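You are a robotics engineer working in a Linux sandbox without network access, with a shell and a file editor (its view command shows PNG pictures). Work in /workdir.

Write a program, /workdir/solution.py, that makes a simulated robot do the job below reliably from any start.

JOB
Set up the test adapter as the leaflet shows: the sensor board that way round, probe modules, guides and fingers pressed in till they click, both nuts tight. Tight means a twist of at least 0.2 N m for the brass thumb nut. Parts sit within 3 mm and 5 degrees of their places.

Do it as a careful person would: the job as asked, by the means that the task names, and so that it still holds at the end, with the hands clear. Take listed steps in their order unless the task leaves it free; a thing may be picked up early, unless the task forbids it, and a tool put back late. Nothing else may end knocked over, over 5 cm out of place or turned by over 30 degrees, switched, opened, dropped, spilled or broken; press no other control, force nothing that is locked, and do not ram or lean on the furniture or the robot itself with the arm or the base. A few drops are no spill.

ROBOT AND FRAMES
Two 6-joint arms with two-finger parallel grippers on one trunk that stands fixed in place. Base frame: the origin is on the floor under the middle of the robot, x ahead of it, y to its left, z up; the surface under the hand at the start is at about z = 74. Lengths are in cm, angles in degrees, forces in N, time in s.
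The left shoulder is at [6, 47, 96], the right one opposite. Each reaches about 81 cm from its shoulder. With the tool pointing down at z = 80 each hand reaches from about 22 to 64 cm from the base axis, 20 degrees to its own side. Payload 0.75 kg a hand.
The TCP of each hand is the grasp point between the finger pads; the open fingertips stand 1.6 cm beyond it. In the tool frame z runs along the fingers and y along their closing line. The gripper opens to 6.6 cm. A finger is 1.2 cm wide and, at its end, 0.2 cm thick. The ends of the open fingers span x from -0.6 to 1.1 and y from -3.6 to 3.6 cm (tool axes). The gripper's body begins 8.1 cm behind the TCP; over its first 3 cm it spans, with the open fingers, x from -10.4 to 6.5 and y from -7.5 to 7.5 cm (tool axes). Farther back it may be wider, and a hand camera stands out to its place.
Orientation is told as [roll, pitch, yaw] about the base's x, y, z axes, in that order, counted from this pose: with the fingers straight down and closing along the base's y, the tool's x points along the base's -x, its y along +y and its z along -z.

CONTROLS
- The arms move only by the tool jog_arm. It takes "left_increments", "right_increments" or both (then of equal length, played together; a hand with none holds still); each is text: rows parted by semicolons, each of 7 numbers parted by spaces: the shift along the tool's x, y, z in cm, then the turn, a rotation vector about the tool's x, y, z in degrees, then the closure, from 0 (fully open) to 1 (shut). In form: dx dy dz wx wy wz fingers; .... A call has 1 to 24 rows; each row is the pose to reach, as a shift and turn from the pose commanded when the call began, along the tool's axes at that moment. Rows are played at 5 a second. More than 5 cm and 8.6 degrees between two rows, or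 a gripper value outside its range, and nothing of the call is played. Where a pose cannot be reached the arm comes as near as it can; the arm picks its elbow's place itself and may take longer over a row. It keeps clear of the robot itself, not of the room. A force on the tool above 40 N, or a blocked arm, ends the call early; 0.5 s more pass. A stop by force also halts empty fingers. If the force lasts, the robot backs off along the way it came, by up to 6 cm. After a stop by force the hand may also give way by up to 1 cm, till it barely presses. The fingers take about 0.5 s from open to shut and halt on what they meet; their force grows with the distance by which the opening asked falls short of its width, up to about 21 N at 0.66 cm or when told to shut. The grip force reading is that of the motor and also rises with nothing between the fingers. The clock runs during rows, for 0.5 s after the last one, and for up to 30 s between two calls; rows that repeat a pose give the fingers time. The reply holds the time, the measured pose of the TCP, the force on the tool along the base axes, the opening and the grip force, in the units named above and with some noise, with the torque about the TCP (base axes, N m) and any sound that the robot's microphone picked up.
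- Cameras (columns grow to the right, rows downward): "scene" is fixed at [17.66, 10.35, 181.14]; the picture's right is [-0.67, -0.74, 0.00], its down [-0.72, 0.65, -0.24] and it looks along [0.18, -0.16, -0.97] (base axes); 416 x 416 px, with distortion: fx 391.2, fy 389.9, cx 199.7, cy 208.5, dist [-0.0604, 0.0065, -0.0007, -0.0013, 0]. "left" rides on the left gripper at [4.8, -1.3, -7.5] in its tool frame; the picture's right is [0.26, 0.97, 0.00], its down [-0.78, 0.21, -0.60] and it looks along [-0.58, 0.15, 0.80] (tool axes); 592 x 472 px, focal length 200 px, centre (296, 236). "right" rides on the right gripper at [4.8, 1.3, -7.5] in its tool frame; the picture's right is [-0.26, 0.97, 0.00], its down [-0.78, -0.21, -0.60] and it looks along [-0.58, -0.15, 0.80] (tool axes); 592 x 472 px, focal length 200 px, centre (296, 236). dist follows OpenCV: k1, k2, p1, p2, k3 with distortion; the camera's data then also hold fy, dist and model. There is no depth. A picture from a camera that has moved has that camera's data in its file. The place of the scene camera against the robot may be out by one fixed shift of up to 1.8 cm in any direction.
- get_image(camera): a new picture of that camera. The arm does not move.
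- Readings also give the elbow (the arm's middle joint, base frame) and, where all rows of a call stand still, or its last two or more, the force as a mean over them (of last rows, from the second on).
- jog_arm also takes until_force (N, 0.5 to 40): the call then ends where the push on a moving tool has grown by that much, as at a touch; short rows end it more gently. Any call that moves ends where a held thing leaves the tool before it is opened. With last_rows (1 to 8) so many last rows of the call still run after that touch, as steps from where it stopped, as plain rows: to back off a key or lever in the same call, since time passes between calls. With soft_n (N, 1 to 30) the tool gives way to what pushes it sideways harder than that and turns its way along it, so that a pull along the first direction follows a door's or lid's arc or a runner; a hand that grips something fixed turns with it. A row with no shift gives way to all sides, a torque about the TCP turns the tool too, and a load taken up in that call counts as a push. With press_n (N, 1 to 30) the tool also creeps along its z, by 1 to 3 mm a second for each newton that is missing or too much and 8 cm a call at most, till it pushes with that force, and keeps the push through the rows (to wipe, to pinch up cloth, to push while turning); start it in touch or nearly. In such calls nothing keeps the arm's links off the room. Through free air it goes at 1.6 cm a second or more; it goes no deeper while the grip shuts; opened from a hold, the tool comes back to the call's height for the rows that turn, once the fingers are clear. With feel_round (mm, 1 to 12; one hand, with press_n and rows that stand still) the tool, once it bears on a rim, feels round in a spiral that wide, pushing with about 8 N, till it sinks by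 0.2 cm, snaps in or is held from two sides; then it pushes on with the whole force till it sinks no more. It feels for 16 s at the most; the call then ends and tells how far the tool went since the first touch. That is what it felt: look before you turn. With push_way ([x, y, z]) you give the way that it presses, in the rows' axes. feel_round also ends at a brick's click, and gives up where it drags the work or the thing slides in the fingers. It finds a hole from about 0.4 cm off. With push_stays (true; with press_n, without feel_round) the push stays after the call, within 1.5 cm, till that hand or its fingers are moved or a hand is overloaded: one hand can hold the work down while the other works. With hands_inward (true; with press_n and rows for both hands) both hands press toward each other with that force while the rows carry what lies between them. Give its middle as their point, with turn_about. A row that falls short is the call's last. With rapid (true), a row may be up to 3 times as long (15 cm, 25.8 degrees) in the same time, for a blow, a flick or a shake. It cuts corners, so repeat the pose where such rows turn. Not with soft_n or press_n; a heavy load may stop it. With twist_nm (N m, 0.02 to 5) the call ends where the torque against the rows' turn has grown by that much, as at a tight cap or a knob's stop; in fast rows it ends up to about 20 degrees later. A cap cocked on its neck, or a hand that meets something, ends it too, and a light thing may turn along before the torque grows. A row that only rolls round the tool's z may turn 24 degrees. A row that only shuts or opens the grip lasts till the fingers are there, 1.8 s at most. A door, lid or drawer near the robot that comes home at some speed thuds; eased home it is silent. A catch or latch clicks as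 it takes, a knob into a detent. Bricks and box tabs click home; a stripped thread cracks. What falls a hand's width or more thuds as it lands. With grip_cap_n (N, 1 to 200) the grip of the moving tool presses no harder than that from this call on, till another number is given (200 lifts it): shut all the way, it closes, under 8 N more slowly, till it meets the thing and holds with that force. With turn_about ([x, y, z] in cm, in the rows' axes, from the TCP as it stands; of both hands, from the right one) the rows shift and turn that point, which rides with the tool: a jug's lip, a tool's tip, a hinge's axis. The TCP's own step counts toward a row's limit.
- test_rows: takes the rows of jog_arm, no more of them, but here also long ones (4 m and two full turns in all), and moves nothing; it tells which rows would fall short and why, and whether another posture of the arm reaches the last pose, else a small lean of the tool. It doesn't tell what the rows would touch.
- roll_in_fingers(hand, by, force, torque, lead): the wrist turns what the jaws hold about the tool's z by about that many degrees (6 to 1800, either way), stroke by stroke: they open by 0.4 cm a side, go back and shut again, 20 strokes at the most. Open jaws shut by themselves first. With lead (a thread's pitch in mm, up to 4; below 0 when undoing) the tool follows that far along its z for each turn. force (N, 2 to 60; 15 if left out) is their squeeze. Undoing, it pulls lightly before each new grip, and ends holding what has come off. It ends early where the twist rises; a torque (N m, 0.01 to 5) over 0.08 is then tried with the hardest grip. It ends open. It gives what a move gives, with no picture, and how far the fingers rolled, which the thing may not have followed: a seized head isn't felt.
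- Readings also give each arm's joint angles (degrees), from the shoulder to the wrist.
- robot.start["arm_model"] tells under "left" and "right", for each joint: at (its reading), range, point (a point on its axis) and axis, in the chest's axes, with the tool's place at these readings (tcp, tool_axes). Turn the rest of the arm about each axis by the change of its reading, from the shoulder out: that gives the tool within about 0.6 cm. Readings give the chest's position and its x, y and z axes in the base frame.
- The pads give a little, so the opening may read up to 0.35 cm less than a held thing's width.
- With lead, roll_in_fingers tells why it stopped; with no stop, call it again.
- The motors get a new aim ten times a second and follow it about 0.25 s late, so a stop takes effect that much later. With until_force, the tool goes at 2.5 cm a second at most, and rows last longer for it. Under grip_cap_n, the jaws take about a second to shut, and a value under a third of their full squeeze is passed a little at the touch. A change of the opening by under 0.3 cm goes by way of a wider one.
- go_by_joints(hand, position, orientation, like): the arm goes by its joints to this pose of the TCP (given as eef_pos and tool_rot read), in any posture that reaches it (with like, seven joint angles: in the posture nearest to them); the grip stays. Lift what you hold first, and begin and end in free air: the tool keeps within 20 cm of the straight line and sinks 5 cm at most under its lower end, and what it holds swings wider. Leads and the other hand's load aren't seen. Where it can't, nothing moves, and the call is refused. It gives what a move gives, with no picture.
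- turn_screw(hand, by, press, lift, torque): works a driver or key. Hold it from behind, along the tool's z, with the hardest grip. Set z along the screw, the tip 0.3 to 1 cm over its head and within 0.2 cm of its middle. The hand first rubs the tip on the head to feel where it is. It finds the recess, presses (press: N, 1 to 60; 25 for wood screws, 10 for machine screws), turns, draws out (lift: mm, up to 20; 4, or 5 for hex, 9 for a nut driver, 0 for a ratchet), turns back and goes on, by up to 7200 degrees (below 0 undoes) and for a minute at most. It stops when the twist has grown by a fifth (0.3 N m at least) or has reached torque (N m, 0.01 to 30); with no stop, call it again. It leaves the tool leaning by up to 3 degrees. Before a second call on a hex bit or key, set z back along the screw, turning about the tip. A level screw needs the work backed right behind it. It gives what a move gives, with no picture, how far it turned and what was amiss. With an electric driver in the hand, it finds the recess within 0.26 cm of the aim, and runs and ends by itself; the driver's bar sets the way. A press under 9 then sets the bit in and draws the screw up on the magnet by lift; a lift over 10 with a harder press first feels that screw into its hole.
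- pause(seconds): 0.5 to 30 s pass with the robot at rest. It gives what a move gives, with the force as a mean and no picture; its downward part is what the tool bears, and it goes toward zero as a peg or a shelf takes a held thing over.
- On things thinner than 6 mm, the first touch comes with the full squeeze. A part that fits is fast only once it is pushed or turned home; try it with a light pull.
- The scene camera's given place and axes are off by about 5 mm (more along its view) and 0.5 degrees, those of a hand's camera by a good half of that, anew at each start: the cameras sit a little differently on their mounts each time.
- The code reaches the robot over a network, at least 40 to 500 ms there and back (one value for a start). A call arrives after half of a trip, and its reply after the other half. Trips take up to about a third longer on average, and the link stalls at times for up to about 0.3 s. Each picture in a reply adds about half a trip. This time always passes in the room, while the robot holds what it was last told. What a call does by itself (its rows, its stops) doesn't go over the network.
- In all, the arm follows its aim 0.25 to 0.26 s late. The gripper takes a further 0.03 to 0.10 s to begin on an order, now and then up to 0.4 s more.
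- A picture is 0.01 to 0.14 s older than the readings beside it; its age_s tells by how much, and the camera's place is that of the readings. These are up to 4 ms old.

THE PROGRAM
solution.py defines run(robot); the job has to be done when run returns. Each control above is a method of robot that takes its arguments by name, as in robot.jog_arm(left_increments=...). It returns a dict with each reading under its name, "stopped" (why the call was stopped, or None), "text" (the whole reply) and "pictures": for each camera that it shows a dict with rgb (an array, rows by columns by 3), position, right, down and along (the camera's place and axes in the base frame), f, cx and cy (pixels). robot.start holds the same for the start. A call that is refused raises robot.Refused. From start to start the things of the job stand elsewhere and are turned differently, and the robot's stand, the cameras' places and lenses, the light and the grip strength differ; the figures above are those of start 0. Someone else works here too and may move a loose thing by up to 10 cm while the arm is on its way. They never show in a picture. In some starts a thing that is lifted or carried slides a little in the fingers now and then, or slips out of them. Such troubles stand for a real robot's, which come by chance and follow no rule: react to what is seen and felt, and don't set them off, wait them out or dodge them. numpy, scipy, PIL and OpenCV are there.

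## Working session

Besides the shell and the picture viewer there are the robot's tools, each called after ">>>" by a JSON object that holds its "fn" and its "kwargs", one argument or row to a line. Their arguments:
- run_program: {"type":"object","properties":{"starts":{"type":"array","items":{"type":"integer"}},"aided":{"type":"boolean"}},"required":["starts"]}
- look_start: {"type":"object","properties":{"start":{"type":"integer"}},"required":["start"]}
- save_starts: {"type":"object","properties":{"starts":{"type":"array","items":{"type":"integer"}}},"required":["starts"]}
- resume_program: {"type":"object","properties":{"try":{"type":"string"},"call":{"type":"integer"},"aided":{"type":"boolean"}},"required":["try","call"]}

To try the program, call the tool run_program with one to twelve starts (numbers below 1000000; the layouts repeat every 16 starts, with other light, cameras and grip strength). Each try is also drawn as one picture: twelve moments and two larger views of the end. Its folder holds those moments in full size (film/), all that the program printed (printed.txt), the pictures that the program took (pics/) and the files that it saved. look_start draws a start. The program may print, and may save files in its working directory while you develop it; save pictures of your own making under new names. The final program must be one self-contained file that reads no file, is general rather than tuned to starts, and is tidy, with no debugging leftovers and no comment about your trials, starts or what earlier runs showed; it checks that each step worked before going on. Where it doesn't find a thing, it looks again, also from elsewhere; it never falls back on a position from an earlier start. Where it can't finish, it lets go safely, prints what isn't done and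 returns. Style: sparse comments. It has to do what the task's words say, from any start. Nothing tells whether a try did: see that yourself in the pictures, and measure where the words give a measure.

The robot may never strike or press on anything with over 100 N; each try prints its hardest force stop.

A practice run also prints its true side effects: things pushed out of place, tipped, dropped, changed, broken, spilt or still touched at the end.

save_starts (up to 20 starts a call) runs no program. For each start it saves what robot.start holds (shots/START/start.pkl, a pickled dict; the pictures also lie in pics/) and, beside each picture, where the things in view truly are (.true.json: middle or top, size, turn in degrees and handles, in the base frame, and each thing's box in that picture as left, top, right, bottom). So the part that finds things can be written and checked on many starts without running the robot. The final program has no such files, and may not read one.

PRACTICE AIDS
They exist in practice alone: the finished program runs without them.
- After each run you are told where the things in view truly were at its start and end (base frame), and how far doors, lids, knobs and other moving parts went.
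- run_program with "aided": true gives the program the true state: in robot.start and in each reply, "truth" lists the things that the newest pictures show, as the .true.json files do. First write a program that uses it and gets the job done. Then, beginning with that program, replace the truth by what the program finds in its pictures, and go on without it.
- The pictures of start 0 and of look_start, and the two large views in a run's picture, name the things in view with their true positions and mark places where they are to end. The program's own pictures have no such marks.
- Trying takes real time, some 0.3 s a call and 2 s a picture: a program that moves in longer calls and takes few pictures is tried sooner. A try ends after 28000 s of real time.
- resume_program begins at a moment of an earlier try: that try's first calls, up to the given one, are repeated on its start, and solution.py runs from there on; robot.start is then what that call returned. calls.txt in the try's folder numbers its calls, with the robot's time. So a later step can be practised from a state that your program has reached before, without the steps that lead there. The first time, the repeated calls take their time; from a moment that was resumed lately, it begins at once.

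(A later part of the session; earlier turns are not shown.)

```bash
cd /workdir && cat src/a_geom.py src/b_vision.py
```

```text
"""Assembles the test adapter with two soft arms, guided by the hand cameras."""
import cv2
import numpy as np
from scipy.spatial import ConvexHull
from scipy.spatial.transform import Rotation

UP = np.array([0.0, 0.0, 1.0])
DOWN = np.diag([-1.0, 1.0, -1.0])
TABLE = 74.0


# ---------------------------------------------------------------- geometry

def rot(vector):
    return cv2.Rodrigues(np.radians(np.asarray(vector, float)))[0]


def unrot(matrix):
    return Rotation.from_matrix(matrix).as_rotvec(degrees=True)


def rx(angle):
    return rot([angle, 0, 0])


def ry(angle):
    return rot([0, angle, 0])


def rz(angle):
    return rot([0, 0, angle])


def frame(place=(0, 0, 0), turn=None):
    T = np.eye(4)
    T[:3, 3] = place
    if turn is not None:
        T[:3, :3] = turn
    return T


def inv(T):
    return frame(-T[:3, :3].T @ T[:3, 3], T[:3, :3].T)


def apply(T, points):
    return np.asarray(points, float) @ T[:3, :3].T + T[:3, 3]


def shifted(T, by):
    return frame(by) @ T


def nudge(T, step):
    """T shifted and turned along its own axes."""
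    return T @ frame(step[:3], rot(step[3:]))


def between(A, B):
    """The step with which nudge(A, step) is B."""
    D = inv(A) @ B
    return np.r_[D[:3, 3], unrot(D[:3, :3])]


def norm(v):
    return float(np.linalg.norm(v))


def unit(v):
    return np.asarray(v, float) / max(norm(v), 1e-9)


def wrap(angle, period=360.0):
    return (angle + period / 2) % period - period / 2


def yaw_of(T):
    return float(np.degrees(np.arctan2(T[1, 0] - T[0, 1], T[0, 0] + T[1, 1])))


def lean_of(T):
    return float(np.degrees(np.arccos(np.clip(T[2, 2], -1, 1))))


def leaning(heading, tilt, spin=0.0):
    """Tool axes: fingers tilted from straight down toward the heading, then spun."""
    return rz(heading) @ ry(-tilt) @ rz(spin) @ DOWN


# -------------------------------------------------------------- kinematics

SHOULDER = np.array([6.0, -47.0, 96.0])
UPPER, FORE, HAND = np.array([5.955, 0.0, 30.0]), 30.0, 19.98
MIRROR = np.diag([1.0, -1.0, 1.0, 1.0])
FLANGE = ry(-90) @ DOWN


def sided(side, T):
    return MIRROR @ T @ MIRROR if side == 'left' else T


def forward(side, q):
    upper = rz(q[0]) @ ry(q[1])
    fore = upper @ ry(q[2] - 90)
    R = fore @ rx(q[3]) @ ry(q[4]) @ rx(q[5]) @ FLANGE
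    return sided(side, frame(SHOULDER + upper @ UPPER + fore[:, 0] * FORE + R[:, 2] * HAND, R))


def jacobian(side, q):
    """The tool's shift (cm) and turn (degrees) along the base's axes, per degree of each joint."""
    T = forward(side, q)
    moved = [forward(side, q + 0.01 * e) for e in np.eye(6)]
    return np.array([np.r_[M[:3, 3] - T[:3, 3], unrot(M[:3, :3] @ T[:3, :3].T)] for M in moved]).T / 0.01


def wrist_of(side, T):
    T = sided(side, T)
    return T[:3, 3] - HAND * T[:3, 2] - SHOULDER


def arm_joints(w):
    """Waist, shoulder and elbow for a place of the wrist, told from the shoulder."""
    a, d = norm(UPPER), norm(w)
    crank = np.degrees(np.arctan2(UPPER[0], UPPER[2]))
    bend = np.degrees(np.arccos(np.clip((d * d - a * a - FORE ** 2) / (2 * a * FORE), -1, 1)))
    rise = np.degrees(np.arcsin(w[2] / d) + np.arccos(np.clip((d * d + a * a - FORE ** 2) / (2 * a * d), -1, 1)))
    return np.array([np.degrees(np.arctan2(w[1], w[0])), 90 - crank - rise, bend + crank])


def joints_for(side, T, near=None):
    """Joint angles for a pose: the wrist nearest to near, or else with the least forearm roll."""
    q = arm_joints(wrist_of(side, T))
    E = (rz(q[0]) @ ry(q[1] + q[2] - 90)).T @ sided(side, T)[:3, :3] @ FLANGE.T
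    w = np.degrees([np.arctan2(E[1, 0], -E[2, 0]), np.arccos(np.clip(E[0, 0], -1, 1)), np.arctan2(E[0, 1], E[0, 2])])
    other = wrap(w * [1, -1, 1] + [180, 0, 180])
    if near is None:
        return np.r_[q, w if abs(w[0]) < 115 else other]
    return np.r_[q, min((w, other), key=lambda v: norm(v - near[3:]))]


# ------------------------------------------------------- edge-based vision

class Shape:
    """A part as the camera sees it: edges to match and solids that hide them."""

    def __init__(self):
        self.lines, self.rings, self.rods, self.boxes, self.drums = [], [], [], [], []

    def line(self, a, b, weight=1.0):
        self.lines.append(np.r_[a, b, weight])
        return self

    def rect(self, centre, size, z, weight=1.0):
        corners = [(centre[0] + i * size[0] / 2, centre[1] + j * size[1] / 2, z)
                   for i, j in ((-1, -1), (1, -1), (1, 1), (-1, 1))]
        for k in range(4):
            self.line(corners[k], corners[k - 1], weight)
        return self

    def solid(self, centre, size, z0, z1):
        self.boxes.append(np.array([[centre[0] - size[0] / 2, centre[1] - size[1] / 2, z0],
                                    [centre[0] + size[0] / 2, centre[1] + size[1] / 2, z1]]))
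        return self

    def box(self, centre, size, z0, z1, top=1.0, sides=1.0, foot=1.0):
        if top:
            self.rect(centre, size, z1, top)
        if foot:
            self.rect(centre, size, z0, foot)
        for i in (-1, 1) if sides else ():
            for j in (-1, 1):
                x, y = centre[0] + i * size[0] / 2, centre[1] + j * size[1] / 2
                self.line((x, y, z0), (x, y, z1), sides)
        return self.solid(centre, size, z0, z1)

    def ring(self, centre, radius, z, weight=1.0):
        self.rings.append(np.r_[centre, z, radius, weight])
        return self

    def drum(self, centre, radius, z0, z1, top=1.0, sides=1.0, foot=1.0):
        if top:
            self.ring(centre, radius, z1, top)
        if foot:
            self.ring(centre, radius, z0, foot)
        if sides:
            self.rods.append(np.r_[centre, z0, z1, radius, sides])
        self.drums.append(np.r_[centre, z0, z1, radius])
        return self

    def add(self, other, at=(0, 0, 0), weight=1.0):
        x, y, z = at
        if weight:
            self.lines += [(v + [x, y, z, x, y, z, 0]) * [1, 1, 1, 1, 1, 1, weight] for v in other.lines]
            self.rings += [(v + [x, y, z, 0, 0]) * [1, 1, 1, 1, weight] for v in other.rings]
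            self.rods += [(v + [x, y, z, z, 0, 0]) * [1, 1, 1, 1, 1, weight] for v in other.rods]
        self.boxes += [v + [x, y, z] for v in other.boxes]
        self.drums += [v + [x, y, z, z, 0] for v in other.drums]
        return self

    def samples(self, eye, pitch):
        """Edge points, tangents and weights, about pitch radians apart as seen from the eye."""
        lines = list(self.lines)
        for x, y, z0, z1, r, w in self.rods:
            d = eye[:2] - (x, y)
            if norm(d) > r * 1.05:
                for s in (-1, 1):
                    a = np.arctan2(d[1], d[0]) + s * np.arccos(r / norm(d))
                    u, v = x + r * np.cos(a), y + r * np.sin(a)
                    lines.append(np.array([u, v, z0, u, v, z1, w]))
        out = []
        if lines:
            L = np.array(lines)
            a, d = L[:, :3], L[:, 3:6] - L[:, :3]
            sight = a + d / 2 - eye
            span = np.linalg.norm(np.cross(d, sight), axis=1) / (sight ** 2).sum(1)
            count = np.clip((span / pitch).astype(int), 0, 60)
            k = np.repeat(np.arange(len(L)), count)
            t = (np.arange(len(k)) - np.repeat(np.cumsum(count) - count, count) + 0.75) / (count[k] + 0.5)
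            out.append(np.c_[a[k] + d[k] * t[:, None], d[k] / np.linalg.norm(d[k], axis=1)[:, None], L[k, 6]])
        for x, y, z, r, w in self.rings:
            n = int(np.clip(2 * np.pi * r / norm(eye - (x, y, z)) / pitch, 8, 80))
            c, s = np.cos(np.arange(n) * 2 * np.pi / n), np.sin(np.arange(n) * 2 * np.pi / n)
            out.append(np.c_[x + r * c, y + r * s, np.full(n, z), -s, c, np.zeros(n), np.full(n, w)])
        out = np.vstack(out)
        return out[:, :3], out[:, 3:6], out[:, 6]

    def hides(self, eye, points, grow):
        """Which points lie behind the solids, grown by that much."""
        ray = points - eye
        ray = np.where(np.abs(ray) < 1e-9, 1e-9, ray)
        hidden = np.zeros(len(points), bool)
        if self.boxes:
            B = np.array(self.boxes)
            t0 = (B[:, None, 0] - grow - eye) / ray
            t1 = (B[:, None, 1] + grow - eye) / ray
            enter, leave = np.minimum(t0, t1).max(2), np.maximum(t0, t1).min(2)
            hidden |= ((enter < leave) & (enter < 1) & (leave > 0)).any(0)
        for x, y, z0, z1, r in self.drums:
            o = eye[:2] - (x, y)
            a, b = (ray[:, :2] ** 2).sum(1), ray[:, :2] @ o
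            root = np.sqrt(np.maximum(b * b - a * (o @ o - (r + grow) ** 2), 0))
            t0, t1 = (z0 - grow - eye[2]) / ray[:, 2], (z1 + grow - eye[2]) / ray[:, 2]
            enter = np.maximum((-b - root) / a, np.minimum(t0, t1))
            leave = np.minimum((-b + root) / a, np.maximum(t0, t1))
            hidden |= (enter < leave) & (enter < 1) & (leave > 0)
        return hidden


class View:
    """One picture; pose is the camera's frame (right, down, along)."""

    def __init__(self, picture):
        self.rgb = np.ascontiguousarray(picture['rgb'][:, :, :3])
        self.image = cv2.GaussianBlur(self.rgb.astype(np.float32), (0, 0), 0.6)
        self.focal = np.array([picture['f'], picture.get('fy', picture['f'])], float)
        self.centre = np.array([picture['cx'], picture['cy']], float) - 0.5
        self.dist = picture.get('dist')
        u, _, vt = np.linalg.svd(np.array([picture['right'], picture['down'], picture['along']], float).T)
        self.pose = frame(picture['position'], u @ vt)
        self.free = np.zeros(self.rgb.shape[:2], np.uint8)
        self.free[3:-3, 3:-3] = 1

    def pixels(self, local):
        xy = local[..., :2] / np.maximum(local[..., 2:], 0.3)
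        if self.dist is not None:
            k1, k2, p1, p2, k3 = self.dist
            x, y = np.clip(xy[..., 0], -1.2, 1.2), np.clip(xy[..., 1], -1.2, 1.2)
            r2 = x * x + y * y
            k = 1 + r2 * (k1 + r2 * (k2 + r2 * k3))
            xy = np.stack([x * k + 2 * p1 * x * y + p2 * (r2 + 2 * x * x),
                           y * k + p1 * (r2 + 2 * y * y) + 2 * p2 * x * y], -1)
        return xy * self.focal + self.centre

    def project(self, points):
        return self.pixels(apply(inv(self.pose), points))

    def sees(self, uv):
        h, w = self.free.shape
        uv = np.rint(uv).astype(int)
        return self.free[np.clip(uv[..., 1], 0, h - 1), np.clip(uv[..., 0], 0, w - 1)] > 0

    def read(self, uv, image=None):
        uv = np.asarray(uv, np.float32)
        return cv2.remap(self.image if image is None else image, uv[..., 0], uv[..., 1],
                         cv2.INTER_LINEAR, borderMode=cv2.BORDER_REPLICATE)


class Fit:
    """A fitted pose, its information matrix, and how well the picture bears it out."""

    def __init__(self, pose, info, share, count):
        self.pose, self.info, self.share, self.count = pose, info, share, count


def visible_edges(view, shape, T, others=(), pitch=4.0):
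    eye = apply(inv(T), view.pose[:3, 3])
    points, tangents, weights = shape.samples(eye, pitch / view.focal[0])
    local = apply(inv(view.pose) @ T, points)
    keep = (local[:, 2] > 1.5) & view.sees(view.pixels(local))
    points, tangents, weights = points[keep], tangents[keep], weights[keep]
    keep = ~shape.hides(eye, points, -0.025)
    for other, place in others:
        keep &= ~other.hides(apply(inv(place), view.pose[:3, 3]), apply(inv(place) @ T, points), 0.08)
    return points[keep], tangents[keep], weights[keep]


def edge_normals(view, C, points, tangents):
    uv = view.pixels(apply(C, points))
    along = view.pixels(apply(C, points + 0.02 * tangents)) - uv
    along /= np.maximum(np.linalg.norm(along, axis=1), 1e-9)[:, None]
    return uv, along[:, ::-1] * [1, -1]


def edge_profiles(view, uv, normals, reach):
    """Colour gradient across each edge, at half-pixel steps within reach."""
    steps = np.arange(-reach - 1, reach + 1.01, 0.5)
    spots = uv[:, None] + steps[None, :, None] * normals[:, None]
    side = (normals[:, ::-1] * [1, -1])[:, None] * 1.3
    colour = (view.read(spots) + view.read(spots + side) + view.read(spots - side)) / 3
    change = np.sqrt(((colour[:, 4:] - colour[:, :-4]) ** 2).mean(2)) / 2
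    level = (colour[:, 4:] + colour[:, :-4]).mean(2) / 2
    return steps[2:-2], change / (0.35 + level / 150) * view.sees(spots[:, 2:-2])


def edge_offsets(view, uv, normals, reach):
    """Distance to the likeliest image edge along each normal, and its strength."""
    steps, g = edge_profiles(view, uv, normals, reach + 1)
    mid = g[:, 1:-1]
    peak = (mid >= g[:, :-2]) & (mid > g[:, 2:]) & (g[:, :-2] > 0) & (g[:, 2:] > 0)
    merit = peak * mid / (mid + 8) * np.exp(-0.5 * (steps[1:-1] / (0.7 * reach)) ** 2)
    k, n = merit.argmax(1) + 1, np.arange(len(g))
    a, b, c = g[n, k - 1], g[n, k], g[n, k + 1]
    offset = steps[k] + 0.25 * np.clip((a - c) / np.minimum(a - 2 * b + c, -1e-6), -1, 1)
    return offset, np.where(merit.max(1) > 0, np.clip((b - 1.2) / 4, 0, 1), 0)


def edge_jacobian(view, C, points, normals):
    """Change of the edge offsets per cm and degree along the shape's own axes."""
    local = apply(C, points)
    n = normals * view.focal
    g = np.c_[n, -(n * local[:, :2]).sum(1) / local[:, 2]] / local[:, 2:] @ C[:3, :3]
    return np.c_[g, np.radians(np.cross(points, g))]


def refine(view, shape, T, prior, info, others=(), reaches=(6, 4, 3, 2, 2)):
    """Pulls the shape onto the picture's edges; prior and info say what was known."""
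    share, count, total = 0.0, 0, info
    for reach in reaches:
        points, tangents, weights = visible_edges(view, shape, T, others)
        if len(points) < 6:
            return Fit(T, info, 0.0, 0)
        C = inv(view.pose) @ T
        uv, normals = edge_normals(view, C, points, tangents)
        offset, strength = edge_offsets(view, uv, normals, reach)
        J = edge_jacobian(view, C, points, normals)
        back, step = between(T, prior), np.zeros(6)
        for scale in (reach, reach / 2, max(reach / 4, 0.6), max(reach / 4, 0.6)):
            w = 0.7 * weights * strength / (1 + ((offset - J @ step) / scale) ** 2) ** 2
            total = J.T @ (J * w[:, None]) + info
            step = np.linalg.solve(total, J.T @ (w * offset) + info @ back)
        T = nudge(T, step)
        hit = weights * strength * np.exp(-0.5 * ((offset - J @ step) / 0.8) ** 2)
        share, count = float(hit.sum() / weights.sum()), float(hit.sum())
    return Fit(T, total, share, count)


def spread(*sigmas):
    return np.diag(1 / np.square(np.hstack(sigmas).astype(float)))


def carried(info, D):
    """Information about a frame, told along the axes of the frame D within it."""
    R, p = D[:3, :3], D[:3, 3]
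    A = np.zeros((6, 6))
    A[:3, :3] = A[3:, 3:] = R
    A[:3, 3:] = np.radians(np.cross(p, R.T).T)
    return A.T @ info @ A


def edge_field(view):
    """Per direction, how well an edge of that direction is borne out near each pixel."""
    if not hasattr(view, 'field'):
        dx, dy = (cv2.Sobel(view.image, cv2.CV_32F, i, 1 - i, scale=1 / 8) for i in (1, 0))
        xx, xy, yy = (dx * dx).mean(2), (dx * dy).mean(2), (dy * dy).mean(2)
        size = np.sqrt(xx + yy) / (0.35 + view.image.mean(2) / 150)
        angle = 0.5 * np.arctan2(2 * xy, xx - yy)
        strength = np.clip((size - 1.2) / 5, 0, 1)
        view.field = np.array([
            cv2.GaussianBlur(cv2.dilate((strength * np.cos(angle - k * np.pi / 12) ** 12).astype(np.float32),
                                        np.ones((3, 3), np.uint8)), (0, 0), 1.2) for k in range(12)])
        view.field[:, view.free == 0] = 0.3
    return view.field


def locate(view, shape, prior, info, others=(), tries=3):
    """Searches the prior's range for the pose whose edges match best, then refines it."""
    points, tangents, weights = visible_edges(view, shape, prior, others, pitch=6.0)
    if len(points) < 6:
        return Fit(prior, info, 0.0, 0)
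    field, rng = edge_field(view), np.random.default_rng(1)
    pick = rng.permutation(len(points))[:160]
    points, tangents, weights = points[pick], tangents[pick], weights[pick]
    C = inv(view.pose) @ prior
    normals = edge_normals(view, C, points, tangents)[1]
    bins = np.rint(np.arctan2(normals[:, 1], normals[:, 0]) * 12 / np.pi).astype(int) % 12
    root = np.linalg.cholesky(np.linalg.inv(info))

    def merit(z):
        steps = z @ root.T
        turns = Rotation.from_rotvec(steps[:, 3:], degrees=True).as_matrix()
        uv = np.rint(view.pixels(apply(C, points @ turns.transpose(0, 2, 1) + steps[:, None, :3]))).astype(int)
        found = field[bins, np.clip(uv[..., 1], 0, field.shape[1] - 1), np.clip(uv[..., 0], 0, field.shape[2] - 1)]
        return found @ weights / weights.sum() - 0.004 * (z ** 2).sum(1)

    z = np.vstack([np.zeros(6), rng.normal(size=(1500, 6))])
    z = z[np.argsort(-merit(z))[:24]]
    for width in (0.4, 0.3, 0.2, 0.12, 0.07):
        trial = z[:, None] + width * rng.normal(size=(len(z), 40, 6))
        trial[:, 0] = z
        scores = merit(trial.reshape(-1, 6)).reshape(len(z), -1)
        z = trial[np.arange(len(z)), scores.argmax(1)][np.argsort(-scores.max(1))]
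    starts = [prior]
    for candidate in z:
        T = nudge(prior, root @ candidate)
        gaps = [np.abs(view.project(apply(T, points)) - view.project(apply(S, points))).mean() for S in starts]
        if min(gaps) > 1.5 and len(starts) <= tries:
            starts.append(T)
    fits = [refine(view, shape, T, prior, info, others, (5, 3, 2, 2)) for T in starts]
    return max(fits, key=lambda f: f.share * min(1.0, f.count / max(g.count for g in fits) + 0.2 if f.count else 0)
               - 0.003 * between(prior, f.pose) @ info @ between(prior, f.pose))
```

```bash
cd /workdir && cat src/c_arm.py
```

```text
# ------------------------------------------------------------------ the hand

OPEN = 6.6
TIP = np.array([0.25, 0.0, 1.68])
BLADE = np.array([(-0.23, 0.05, 1.7), (0.75, 0.05, 1.7), (-0.23, 0.25, 1.7), (0.75, 0.25, 1.7), (2.15, 0.45, -4.0),
                  (2.15, 2.67, -4.0), (-2.65, 0.7, -5.1), (-2.4, 0.75, -5.7), (-2.0, 2.7, -5.5)])
KNUCKLE = np.array([(x, d, z) for x, z in ((2.15, -4.0), (2.5, -4.7), (2.58, -5.4), (2.3, -5.8), (0, -5.9))
                    for d in (0.55, 2.75)])
SLIDE = np.array([(x, d, z) for x in (-1.9, 1.95) for d in (0.78, 2.75) for z in (-5.8, -7.4)])


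def on_finger(points, width, sign):
    return (np.asarray(points, float) + [0, width / 2, 0]) * [1, sign, 1]


def finger_edges(width):
    shape = Shape()
    for sign in (-1, 1):
        shape.line(*on_finger([(0.71, 0.57, 1.72), (1.48, 1.97, -1.78)], width, sign))
        shape.line(*on_finger([(-0.23, 0.09, 1.72), (-2.41, 0.68, -4.28)], width, sign))
        shape.line(*on_finger([(0.71, 0.05, 1.72), (-0.23, 0.05, 1.72)], width, sign), 2.0)
    return shape


class Halt(Exception):
    """A step did not work out."""


# ------------------------------------------------------------------- the arm

STIFFNESS = np.radians([77.0, 260.0, 220.0, 48.0, 80.0, 12.0])
LIMITS = np.array([[-170, 170], [-100, 68.8], [22, 160], [-168, 168], [-100, 121], [-168, 168]])


def pose_read(reply, side):
    turn = Rotation.from_euler('xyz', reply[side + '_tool_rot'], degrees=True).as_matrix()
    return frame(reply[side + '_eef_pos'], turn @ DOWN)


def gap(A, B):
    """Shift and turn from A to B along the base's axes."""
    return np.r_[B[:3, 3] - A[:3, 3], unrot(B[:3, :3] @ A[:3, :3].T)]


class Arm:
    """One arm. Poses are true ones: the readings with the joints' offsets added.

    Friction leaves each joint a dead band round its aim; lean tells at which end of it the joint rests.
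    """

    def __init__(self, robot, side):
        self.robot, self.side = robot, side
        self.nominal = inv(pose_read(robot.start, side)) @ View(robot.start['pictures'][side]).pose
        self.errors = np.zeros(12)
        self.take(robot.start)
        self.aim, self.lean, self.lost = self.q.copy(), np.zeros(6), True
        self.trim, self.closure, self.sounds = np.zeros((2, 6)), 0.0, ''

    def take(self, reply):
        self.fuse(np.delete(reply[self.side + '_joint angles'], 2).astype(float), pose_read(reply, self.side))
        self.width = float(reply[self.side + '_width'])
        self.reply = reply

    def fuse(self, q, T):
        weight = 1 / np.r_[[0.015] * 3, [0.05] * 3]
        A = np.vstack([jacobian(self.side, q) * weight[:, None], np.eye(6) / 0.08])
        self.q = q + np.linalg.lstsq(A, np.r_[gap(forward(self.side, q), T) * weight, np.zeros(6)], rcond=None)[0]

    @property
    def pose(self):
        return forward(self.side, self.q + self.errors[:6])

    def camera(self, errors=None):
        errors = self.errors if errors is None else errors
        return forward(self.side, self.q + errors[:6]) @ nudge(self.nominal, errors[6:])

    def joints(self, T, near=None):
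        return joints_for(self.side, T, None if near is None else near + self.errors[:6]) - self.errors[:6]

    def view_of(self, picture):
        view = View(picture)
        self.fuse(self.q, view.pose @ inv(self.nominal))
        view.pose = nudge(self.nominal, self.errors[6:])
        mask = np.zeros_like(view.free)
        for part in (BLADE, KNUCKLE, SLIDE):
            for sign in (-1, 1):
                outline = np.clip(view.project(on_finger(part, self.width, sign)), -5000, 5000)
                cv2.fillConvexPoly(mask, cv2.convexHull(np.rint(outline).astype(np.int32)), 1)
        view.free[cv2.dilate(mask, np.ones((7, 7), np.uint8)) > 0] = 0
        view.pose = self.camera()
        return view

    def look(self):
        return self.view_of(self.robot.get_image(camera=self.side)['pictures'][self.side])

    def band(self, q):
        """Middle and half width of each joint's dead band, which follow the arm's weight."""
        J = jacobian(self.side, q)
        elbow = 30.6 * np.sin(np.radians(q[1] + 11.2))
        wrist = norm(wrist_of(self.side, forward(self.side, q))[:2])
        sag = 0.12 + 0.02 * elbow + 0.0112 * wrist + 0.25 * max(-J[2, 4], 0)
        middle = np.array([0, -sag, -0.42, 1.1 * J[2, 3], 0.4 * J[2, 4], 0])
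        return middle, np.array([0.13, 0.1 + 0.68 * sag, 0.4, 0.15, 0.19, 0.14])

    def send(self, aims, closures=None, **options):
        start = forward(self.side, self.aim)
        closures = [self.closure] * len(aims) if closures is None else closures
        rows = ';'.join(' '.join('%.4f' % v for v in np.r_[between(start, forward(self.side, q)), c])
                        for q, c in zip(aims, closures))
        reply = self.robot.jog_arm(**{self.side + '_increments': rows}, **options)
        self.aim, self.closure = np.array(aims[-1]), closures[-1]
        self.take(reply)
        self.sounds += str(reply.get('heard') or '')
        if reply['stopped'] or 'out of reach' in reply['text']:
            self.aim, self.lean, self.lost = self.q + self.band(self.q)[0], np.zeros(6), True
            return False
        return True

    def play(self, aims, **options):
        """Sends the aims in as many rows and calls as the limits ask for."""
        rows, last = [], self.aim
        for q in aims:
            step = gap(forward(self.side, last), forward(self.side, q))
            n = int(max(norm(step[:3]) / 4.5, norm(step[3:]) / 7.8, np.abs(q - last).max() / 12)) + 1
            rows += [last + (q - last) * k / n for k in range(1, n + 1)]
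            last = q
        calls = -(-len(rows) // 24)
        return all(self.send(part, **options) for part in np.array_split(np.array(rows), calls))

    def regain(self):
        """Makes the commanded pose known again; the hand must be in free air."""
        aim = self.q + self.band(self.q)[0]
        aim[2] = max(aim[2], LIMITS[2, 0] + 4)
        T = forward(self.side, aim)
        turn = Rotation.from_matrix(T[:3, :3] @ DOWN).as_euler('xyz', degrees=True)
        try:
            self.take(self.robot.go_by_joints(hand=self.side, position=T[:3, 3].tolist(), orientation=turn.tolist(),
                                              like=np.insert(aim, 2, 0).tolist()))
        except self.robot.Refused:
            return
        self.aim, self.lean, self.lost = aim, np.zeros(6), False

    def offset(self, q, lean):
        """How far the aim must lie from q for the joints to come to rest there from that side."""
        middle, half = self.band(q)
        return middle + 0.95 * half * lean + np.where(lean > 0, self.trim[1], self.trim[0]) * np.abs(lean)

    def follow(self, path, free=True, width=None):
        """Moves along joint angles, taking up each joint's dead band; a move through free air teaches the trim."""
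        aims, last, path, run = [], self.q, np.array(path), np.zeros(6)
        if width is not None:
            self.closure, aims = float(np.clip(1 - width / OPEN, 0, 1)), [self.aim] * 2
        for k, q in enumerate(path):
            ahead = path[min(k + 1, len(path) - 1):] - last
            first = ahead[(np.abs(ahead) > 0.06).argmax(0), np.arange(6)]
            lean = np.where(np.abs(first) > 0.06, np.sign(first), self.lean)
            if k == 0 and (lean != self.lean)[:3].any():
                aims.append(last + 0.9 * self.offset(last, lean) + 0.1 * self.offset(last, self.lean))
            aims.append(q + self.offset(q, lean))
            run = np.where(lean == self.lean, run, 0) + np.abs(q - last)
            self.lean, last = lean, q
        if not self.play(aims):
            raise Halt('the %s arm was stopped on its way' % self.side)
        for j in np.flatnonzero((run > 0.25) & free):
            side = int(self.lean[j] > 0)
            self.trim[side, j] = np.clip(self.trim[side, j] + 0.5 * np.clip(last[j] - self.q[j], -0.5, 0.5), -0.8, 0.8)

    def above(self, T, height):
        """Joint angles over T from which every joint comes down to it from one definite side."""
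        low = self.joints(T, self.q)
        step = self.joints(shifted(T, height * UP), low) - low
        return low + np.where(np.abs(step) < 0.3, np.where(step < -0.15, -0.3, 0.3), step)

    def rise(self, T, height):
        goal = self.above(T, height)
        self.follow([self.q + (goal - self.q) * t for t in (0.35, 0.7, 0.9, 1.0)])

    def land(self, T, pace=0.25):
        """Comes over T first and then straight down to it."""
        height = self.pose[2, 3] - T[2, 3]
        n = int(height / pace) + 1
        heights = height * (1 - np.arange(n + 1) / n)
        line = np.array([self.joints(shifted(T, h * UP), self.q) for h in heights])
        aside = np.clip((heights / height - 0.3) / 0.7, 0, 1)[:, None] * (self.q - line[0])
        self.follow((line + aside)[1:], free=False)

    def line_to(self, T, start=None, pace=2.5):
        """Joint angles along a straight line, easing in and out."""
        q = self.q if start is None else start
        A = forward(self.side, q + self.errors[:6])
        goal, step = self.joints(T, q), gap(A, T)
        return self.course(q, goal, [A[:3, 3], T[:3, 3]], pace) if norm(step[3:]) > 12 else self.straight(q, A, step, pace)

    def straight(self, q, A, step, pace):
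        n, path = int(max(norm(step[:3]) / pace, norm(step[3:]) / 4) * 1.4) + 2, []
        for t in np.sin(np.arange(1, n + 1) / n * np.pi / 2):
            q = self.joints(frame(A[:3, 3] + t * step[:3], rot(t * step[3:]) @ A[:3, :3]), q)
            q[2] = max(q[2], LIMITS[2, 0] - 2)
            path.append(q)
        return path

    def course(self, q0, q1, places, pace=3.5, turning=(0.0, 1.0)):
        """Joint angles that lead the TCP through the places while the wrist's joints turn evenly."""
        places = np.array(places)
        lengths = np.r_[0, np.cumsum(np.linalg.norm(np.diff(places, axis=0), axis=1) + 1e-6)]
        turn = np.abs(q1 - q0).max() / (turning[1] - turning[0])
        n = int(max(lengths[-1] / pace, turn / 7) * 1.25) + 3
        offsets, path, q = self.errors[:6], [], q0 + self.errors[:6]
        for s in np.arange(1, n) / n:
            t = s - 0.1 * np.sin(2 * np.pi * s)
            place = np.array([np.interp(t * lengths[-1], lengths, places[:, i]) for i in range(3)])
            q = np.r_[q[:3], (q0 + offsets + np.interp(t, turning, (0, 1)) * (q1 - q0))[3:]]
            for _ in range(12):
                wrist = wrist_of(self.side, frame(place, forward(self.side, q)[:3, :3]))
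                wrist[:2] *= min(1.0, np.sqrt(max(60.15 ** 2 - wrist[2] ** 2, 1)) / norm(wrist[:2]))
                q[:3] += 0.7 * (arm_joints(wrist) - q[:3])
            path.append(q - offsets)
        return path + [q1]

    def move(self, T, pace=2.5, free=True):
        self.follow(self.line_to(T, pace=pace), free)

    def travel(self, T, height):
        """Up to that height, across and down to T."""
        if self.lost:
            self.regain()
        here, there = self.pose[:3, 3], T[:3, 3]
        top = [np.r_[p[:2], max(height, p[2])] for p in (here, there)]
        lengths = np.array([top[0][2] - here[2], norm(top[1] - top[0]), top[1][2] - there[2]]) + 0.5
        turning = np.cumsum(lengths)[:2] / lengths.sum() + np.array([-0.3, 0.3]) * lengths[[0, 2]] / lengths.sum()
        self.follow(self.course(self.q, self.joints(T), [here, *top, there], turning=turning))

    def fingers(self, width, rows=3, **options):
        closure = float(np.clip(1 - width / OPEN, 0, 1))
        self.send([self.aim] * rows, [closure] * rows, **options)

    def ramp(self, aim, rows=3):
        return self.play([self.aim + (aim - self.aim) * k / rows for k in range(1, rows + 1)])

    def relax(self):
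        self.ramp(self.q + self.band(self.q)[0], 2)
        self.lean = np.zeros(6)

    def outward(self):
        return unit(np.r_[self.pose[:2, 3] - sided(self.side, frame(SHOULDER))[:2, 3], 0])

    def load(self, force, at):
        """The change of aim with which the joints bear on a point with that force."""
        J = jacobian(self.side, self.q + self.errors[:6])
        moment = np.cross(at - self.pose[:3, 3], force)
        return (np.degrees(J[:3].T @ force) + J[3:].T @ moment) / 100 / STIFFNESS


class Rig:
    """Learns the joints' offsets, the cameras' mounts and the base plate's place from pictures of the plate."""

    def __init__(self, arms, base):
        self.arms = arms
        own = np.r_[0.5, 0.5, 0.5, 3.5, 3.5, 3.5, 0.3, 0.3, 0.35, 0.25, 0.25, 0.25]
        self.state = np.r_[np.zeros(24), base[:3, 3], yaw_of(base)]
        self.cov = np.diag(np.r_[own, own, 1.2, 1.2, 0.03, 2.5] ** 2)

    def base(self, state=None):
        state = self.state if state is None else state
        return frame(state[24:27], rz(state[27]))

    def own(self, arm, state):
        k = 12 * self.arms.index(arm)
        return state[k:k + 12]

    def linear(self, seen):
        now = seen(self.state)
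        return now, np.array([between(now, seen(self.state + 0.01 * e)) for e in np.eye(28)]).T / 0.01

    def update(self, seen, measured, noise):
        start = self.state
        for _ in range(2):
            now, H = self.linear(seen)
            gain = self.cov @ H.T @ np.linalg.inv(H @ self.cov @ H.T + noise)
            self.state = start + gain @ (between(now, measured) + H @ (self.state - start))
        self.cov = self.cov - gain @ H @ self.cov
        for arm in self.arms:
            arm.errors = self.own(arm, self.state).copy()

    def doubt(self, arm, T):
        """Covariance of a thing's pose as this arm's camera would tell it."""
        H = self.linear(lambda state: inv(arm.camera(self.own(arm, state))) @ T)[1]
        return H @ self.cov @ H.T

    def learn_mount(self, arm, picture):
        view = View(picture)
        view.pose, T = np.eye(4), inv(arm.nominal)
        weak = carried(spread([0.4] * 3, [0.3] * 3), T)
        fit = locate(view, finger_edges(arm.width), T, weak)
        if fit.share > 0.75:
            self.update(lambda state: inv(nudge(arm.nominal, self.own(arm, state)[6:])), fit.pose,
                        np.linalg.inv(fit.info) + np.diag(np.square([0.02, 0.02, 0.02, 0.1, 0.1, 0.1])))
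        return fit.share > 0.75

    def learn_base(self, arm, view, shape, others=()):
        """Fits the base plate in this view; returns its pose there, or None."""
        def seen(state):
            return inv(arm.camera(self.own(arm, state))) @ self.base(state)

        flex = carried(spread([0.07] * 3, [0.12] * 3), inv(arm.pose) @ self.base())
        H = self.linear(seen)[1]
        cov = H @ self.cov @ H.T + np.linalg.inv(flex)
        search = locate if np.sqrt(np.diag(cov)[:3].max()) > 0.2 else lambda *a: refine(*a[:3], *a[2:], (4, 3, 2, 2))
        fit = search(view, shape, self.base(), np.linalg.inv(2 * cov), others)
        if fit.share < 0.45 or fit.count < 25:
            return None
        measured = inv(view.pose) @ fit.pose
        self.update(seen, measured, 2 * np.linalg.inv(fit.info) + np.linalg.inv(flex))
        view.pose = arm.camera()
        return view.pose @ measured
```

```bash
cd /workdir && cat src/d_parts.py src/e_plan.py
```

```text
# ----------------------------------------------------------------- the parts
# Each frame has x across the thing, y along it to the left, and z = 0 at the face it rests on.

STUD, STUD_TOP = 9.5, 8.39
SHORT, PLATE, TALL, BRIDGE = 1.8, 0.8, 3.0, 1.0


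def base_shape():
    shape = Shape().box((0, 0), (8.99, 22.92), -2.3, 0, foot=0, sides=0.4)
    for k in range(6):
        shape.rect((0, (2.5 - k) * 1.9), (1.98, 1.21), 0, 0.7)
    for i in (-1, 1):
        shape.drum((0, i * STUD), 0.385, 0, 6.5, top=0, foot=0.5).drum((0, i * STUD), 0.37, 6.5, STUD_TOP, foot=0)
        shape.box((0, i * 12.57), (2.39, 2.22), -2.3, -1.73, foot=0, sides=0)
    return shape


def module_shape():
    return Shape().box((0, 0), (2.58, 1.49), 0, 1.38).solid((0, 0), (1.75, 0.75), 1.38, 2.5).solid((0, 0), (1.55, 0.8), -0.7, 0)


def guide_shape():
    shape = Shape().solid((0, 0), (3.18, 1.18), 0, 1.0).solid((0, 0), (3.18, 0.45), 0, 1.57)
    shape.solid((0, 0), (1.9, 0.55), -0.6, 0)
    outline = [(-0.59, 0), (-0.59, 1.0), (-0.22, 1.57), (0.22, 1.57), (0.59, 1.0), (0.59, 0)]
    for k, (y, z) in enumerate(outline):
        shape.line((-1.59, y, z), (1.59, y, z), 1.0 if z < 0.5 else 0.6)
        for x in (-1.59, 1.59):
            shape.line((x, y, z), (x, *outline[k - 1]))
    return shape


def tube_shape(radius, height):
    return Shape().drum((0, 0), radius, 0, height).ring((0, 0), 0.45, height, 0.6)


def nut_shape():
    return Shape().drum((0, 0), 1.25, 0.4, 1.4).drum((0, 0), 0.75, 0, 0.4, 0, 0, 0).ring((0, 0), 0.42, 1.4, 0.6)


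def carrier_shape():
    shape = Shape().box((0, 0), (5.6, 21.6), 0, PLATE, foot=0.6).rect((0, 0), (3.08, 11.52), PLATE)
    shape.boxes.clear()
    for i in (-1, 1):
        shape.solid((0, i * 8.28), (5.6, 5.04), 0, PLATE).solid((i * 2.17, 0), (1.26, 12.0), 0, PLATE)
        shape.rect((0, i * 6.84), (2.02, 0.66), PLATE).ring((0, i * STUD), 0.43, PLATE)
        shape.line((i * 2.81, -6.1, 1.25), (i * 2.81, 6.1, 1.25), 0.4).solid((i * 2.6, 0), (0.4, 12.3), PLATE, 1.2)
    return shape


def board_shape():
    shape = Shape().box((0, 0), (4.6, 12.4), 0, 0.16, foot=0.3, sides=0)
    return shape.box((0, 0), (2.39, 3.0), 0.16, 1.56, foot=0.6).box((0, -5.42), (3.17, 0.79), 0.16, 1.16)


def bridge_shape():
    shape = Shape().box((0, 0), (3.6, 21.6), 0, BRIDGE, foot=0.6)
    for y, radius in ((-STUD, 0.43), (-4.2, 0.32), (0, 0.32), (4.2, 0.32), (STUD, 0.43)):
        shape.ring((0, y), radius, BRIDGE)
    return shape


def head_shape():
    return Shape().drum((0, 0), 0.8, 0, 1.37, foot=0.7)


def tray_shape():
    return Shape().box((0, 0), (9.97, 17.95), 0, 1.2, foot=0.6)


def block_shape():
    return Shape().box((0, 0), (5.0, 12.0), 0, 4.18, foot=0.6)


# ------------------------------------------------------------ grips and room

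PAD = np.array([0.5, 0.0, 1.3])
TIP_CORNERS = np.array([(-0.6, 0.0, 1.66), (1.1, 0.0, 1.66)])


def corners(xs, ys, zs):
    return np.array([(x, y, z) for x in xs for y in ys for z in zs], float)


def hull(points):
    return np.asarray(points), np.unique(ConvexHull(points).equations.round(5), axis=0)


FINGER = [hull(np.vstack([corners((-0.6, 1.1), (0, 0.22), (1.66,)), corners((-2.8, 2.5), (0.4, 2.95), (-4.3, -5.9))])),
          hull(SLIDE)]
BODY = [hull(corners(*span)) for span in (
    ((-2.3, 2.1), (-7.6, 7.6), (-9.9, -7.3)), ((2.0, 6.6), (0.1, 2.9), (-9.4, -6.8)),
    ((-4.0, 3.2), (-3.4, 3.4), (-23.0, -9.8)), ((-11.5, -4.0), (-2.5, 2.5), (-13.7, -9.3)))]


def skin(shape):
    """Points on the edges and faces of a shape's solids."""
    if not hasattr(shape, 'skin'):
        points = []
        for low, high in shape.boxes:
            for axis in range(3):
                for step in (0.2, 0.7):
                    spans = [np.linspace(a, b, int((b - a) / step) + 2) if (k == axis) == (step < 0.5) else (a, b)
                             for k, (a, b) in enumerate(zip(low, high))]
                    points.append(corners(*spans))
        for x, y, z0, z1, r in shape.drums:
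            turn = np.linspace(0, 2 * np.pi, int(r * 20) + 4)
            points += [np.c_[x + r * np.cos(turn), y + r * np.sin(turn), np.full(len(turn), z)]
                       for z in np.linspace(z0, z1, int((z1 - z0) / 0.35) + 2)]
        shape.skin = np.vstack(points)
    return shape.skin


def distance_to(shape, points):
    nearest = np.full(len(points), np.inf)
    for low, high in shape.boxes:
        nearest = np.minimum(nearest, np.maximum(low - points, points - high).max(1))
    for x, y, z0, z1, r in shape.drums:
        aside = np.hypot(points[:, 0] - x, points[:, 1] - y) - r
        nearest = np.minimum(nearest, np.max([aside, z0 - points[:, 2], points[:, 2] - z1], 0))
    return nearest


class Room:
    """The solids of some things and the table, to keep the hand clear of."""

    def __init__(self, placed):
        self.placed = placed
        self.points = np.vstack([np.zeros((1, 3))] + [apply(T, skin(shape)) for shape, T in placed])

    def clearance(self, side, T, width):
        """How far the fingers and the hand's body are from the nearest solid."""
        local = apply(inv(T), self.points)
        local = local[(np.abs(local[:, 1]) < 10) & (np.abs(local[:, 0] + 2.5) < 11.5) & (local[:, 2] < 4)]
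        near = local[(np.abs(local[:, 0]) < 4) & (local[:, 2] > -9)]
        near[:, 1] = np.abs(near[:, 1]) - width / 2
        back = local[local[:, 2] < -4] * [1, -1 if side == 'left' else 1, 1]
        fingers, body = (min([3.0] + [(points @ faces[:, :3].T + faces[:, 3]).max(1).min() for _, faces in hulls
                                      if len(points)]) for points, hulls in ((near, FINGER), (back, BODY)))
        tips = apply(T, np.vstack([on_finger(FINGER[0][0], width, sign) for sign in (-1, 1)]))
        for shape, pose in self.placed:
            if norm(pose[:2, 3] - T[:2, 3]) < 16:
                fingers = min(fingers, distance_to(shape, apply(inv(pose), tips)).min())
        mirrored = np.vstack([points for points, _ in BODY]) * [1, -1 if side == 'left' else 1, 1]
        return min(fingers, tips[:, 2].min() - TABLE), min(body, apply(T, mirrored)[:, 2].min() - TABLE)


class Grip:
    """A way to hold a thing: the tool's pose in the thing's frame, and the width between the pads."""

    def __init__(self, point, floor, heading, tilt, width, cost, back):
        R = leaning(heading, tilt)
        place = point - (R @ PAD + back * rz(heading)[:, 0])[:2]
        self.pose = frame(np.r_[place, floor - (TIP_CORNERS @ R.T)[:, 2].min()], R)
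        self.heading, self.tilt, self.width, self.cost = heading, tilt, width, cost + (tilt / 45) ** 4


def grips(floor, heading, width, cost=0.0, point=(0.0, 0.0), back=0.0):
    """Grips at all tilts; floor is the height of the fingers' lowest corner."""
    return [Grip(np.array(point), floor, heading, tilt, width, cost, back) for tilt in range(15, 56, 4)]


def strain(arm, T):
    """How awkward a pose is for the arm; endless where it is out of reach."""
    q = arm.joints(T)
    margin = np.minimum(q - LIMITS[:, 0], LIMITS[:, 1] - q).min()
    if margin < 0:
        return np.inf
    return (max(0, 40 - q[2]) / 10) ** 2 + (max(0, 20 - abs(q[4])) / 10) ** 2 + max(0, 1 - margin / 5) \
        + (q[3] / 130) ** 2 + (q[5] / 170) ** 2


def tightness(fingers, body):
    if fingers < 0.0 or body < 0.3:
        return np.inf
    return 4 * max(0, 0.3 - fingers) + 2 * max(0, 1.2 - body) ** 2


class Kind:
    """A sort of part: its shape, its grips and the turns that leave it the same."""

    def __init__(self, name, shape, grips=(), turns=(0, 180)):
        self.name, self.shape, self.grips = name, shape, grips
        self.turns = [frame(turn=rz(angle)) for angle in turns]
        self.round = len(turns) > 2
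        self.foot = -skin(shape)[:, 2].min()


class Thing:
    def __init__(self, kind, pose, holder=None):
        self.kind, self.pose, self.holder, self.done = kind, pose, holder, False


ROUND = range(-180, 180, 12)
BASE, TRAY, BLOCK = Kind('base', base_shape()), Kind('tray', tray_shape()), Kind('finger stand', block_shape())
MODULE_GRIPS = grips(0.3, 60, 2.98, back=0.35) + grips(0.3, -60, 2.98, back=0.35) + grips(0.3, 0, 1.5, 0.5) \
    + grips(0.3, 90, 2.6)
RED, BLUE, YELLOW = (Kind(colour + ' probe module', module_shape(), MODULE_GRIPS) for colour in ('red', 'blue', 'yellow'))
GUIDE = Kind('guide', guide_shape(), grips(0.15, 0, 1.2) + grips(0.2, 90, 3.2)
             + grips(0.15, 69.6, 3.39, 0.5) + grips(0.15, -69.6, 3.39, 0.5))
SHORT_SLEEVE = Kind('short sleeve', tube_shape(0.82, SHORT), grips(0.4, 0, 1.64), ROUND)
TALL_SLEEVE = Kind('tall sleeve', tube_shape(0.82, TALL), grips(1.3, 0, 1.64), ROUND)
NUT = Kind('nut', nut_shape(), grips(0.3, 0, 2.5), ROUND)
CARRIER = Kind('carrier', carrier_shape(), grips(0.1, 0, 5.04, point=(0, 8.28)) + grips(0.1, 0, 5.04, point=(0, -8.28)))
BOARD = Kind('sensor board', board_shape(), sum((grips(0.4, heading, width, cost) for heading, width, cost in (
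    (0, 3.0, 0), (180, 3.0, 0), (90, 2.4, 0), (-90, 2.4, 0), (38.6, 3.84, 0.5), (-38.6, 3.84, 0.5), (141.4, 3.84, 0.5),
    (-141.4, 3.84, 0.5))), []), (0,))
BAR = Kind('bar', bridge_shape(), sum((grips(0.1, 90, 3.6, 0.3 * s, (0, -s)) for s in (0, 2, 3, 4, 6)), []))


def stance(arm, thing, pose, grip, room, spare, rise):
    """The cheapest tool pose for this grip on the thing at that pose, with its cost."""
    poses = [pose @ turn @ grip.pose for turn in thing.kind.turns]
    best = np.inf, None
    for cost, T in sorted(((strain(arm, T), T) for T in poses), key=lambda option: option[0]):
        if cost >= best[0]:
            break
        cost = max(cost, strain(arm, shifted(T, rise * UP)))
        cost += tightness(*room.clearance(arm.side, T, grip.width + spare)) if cost < best[0] else 0
        best = (cost, T) if cost < best[0] else best
    return best
```

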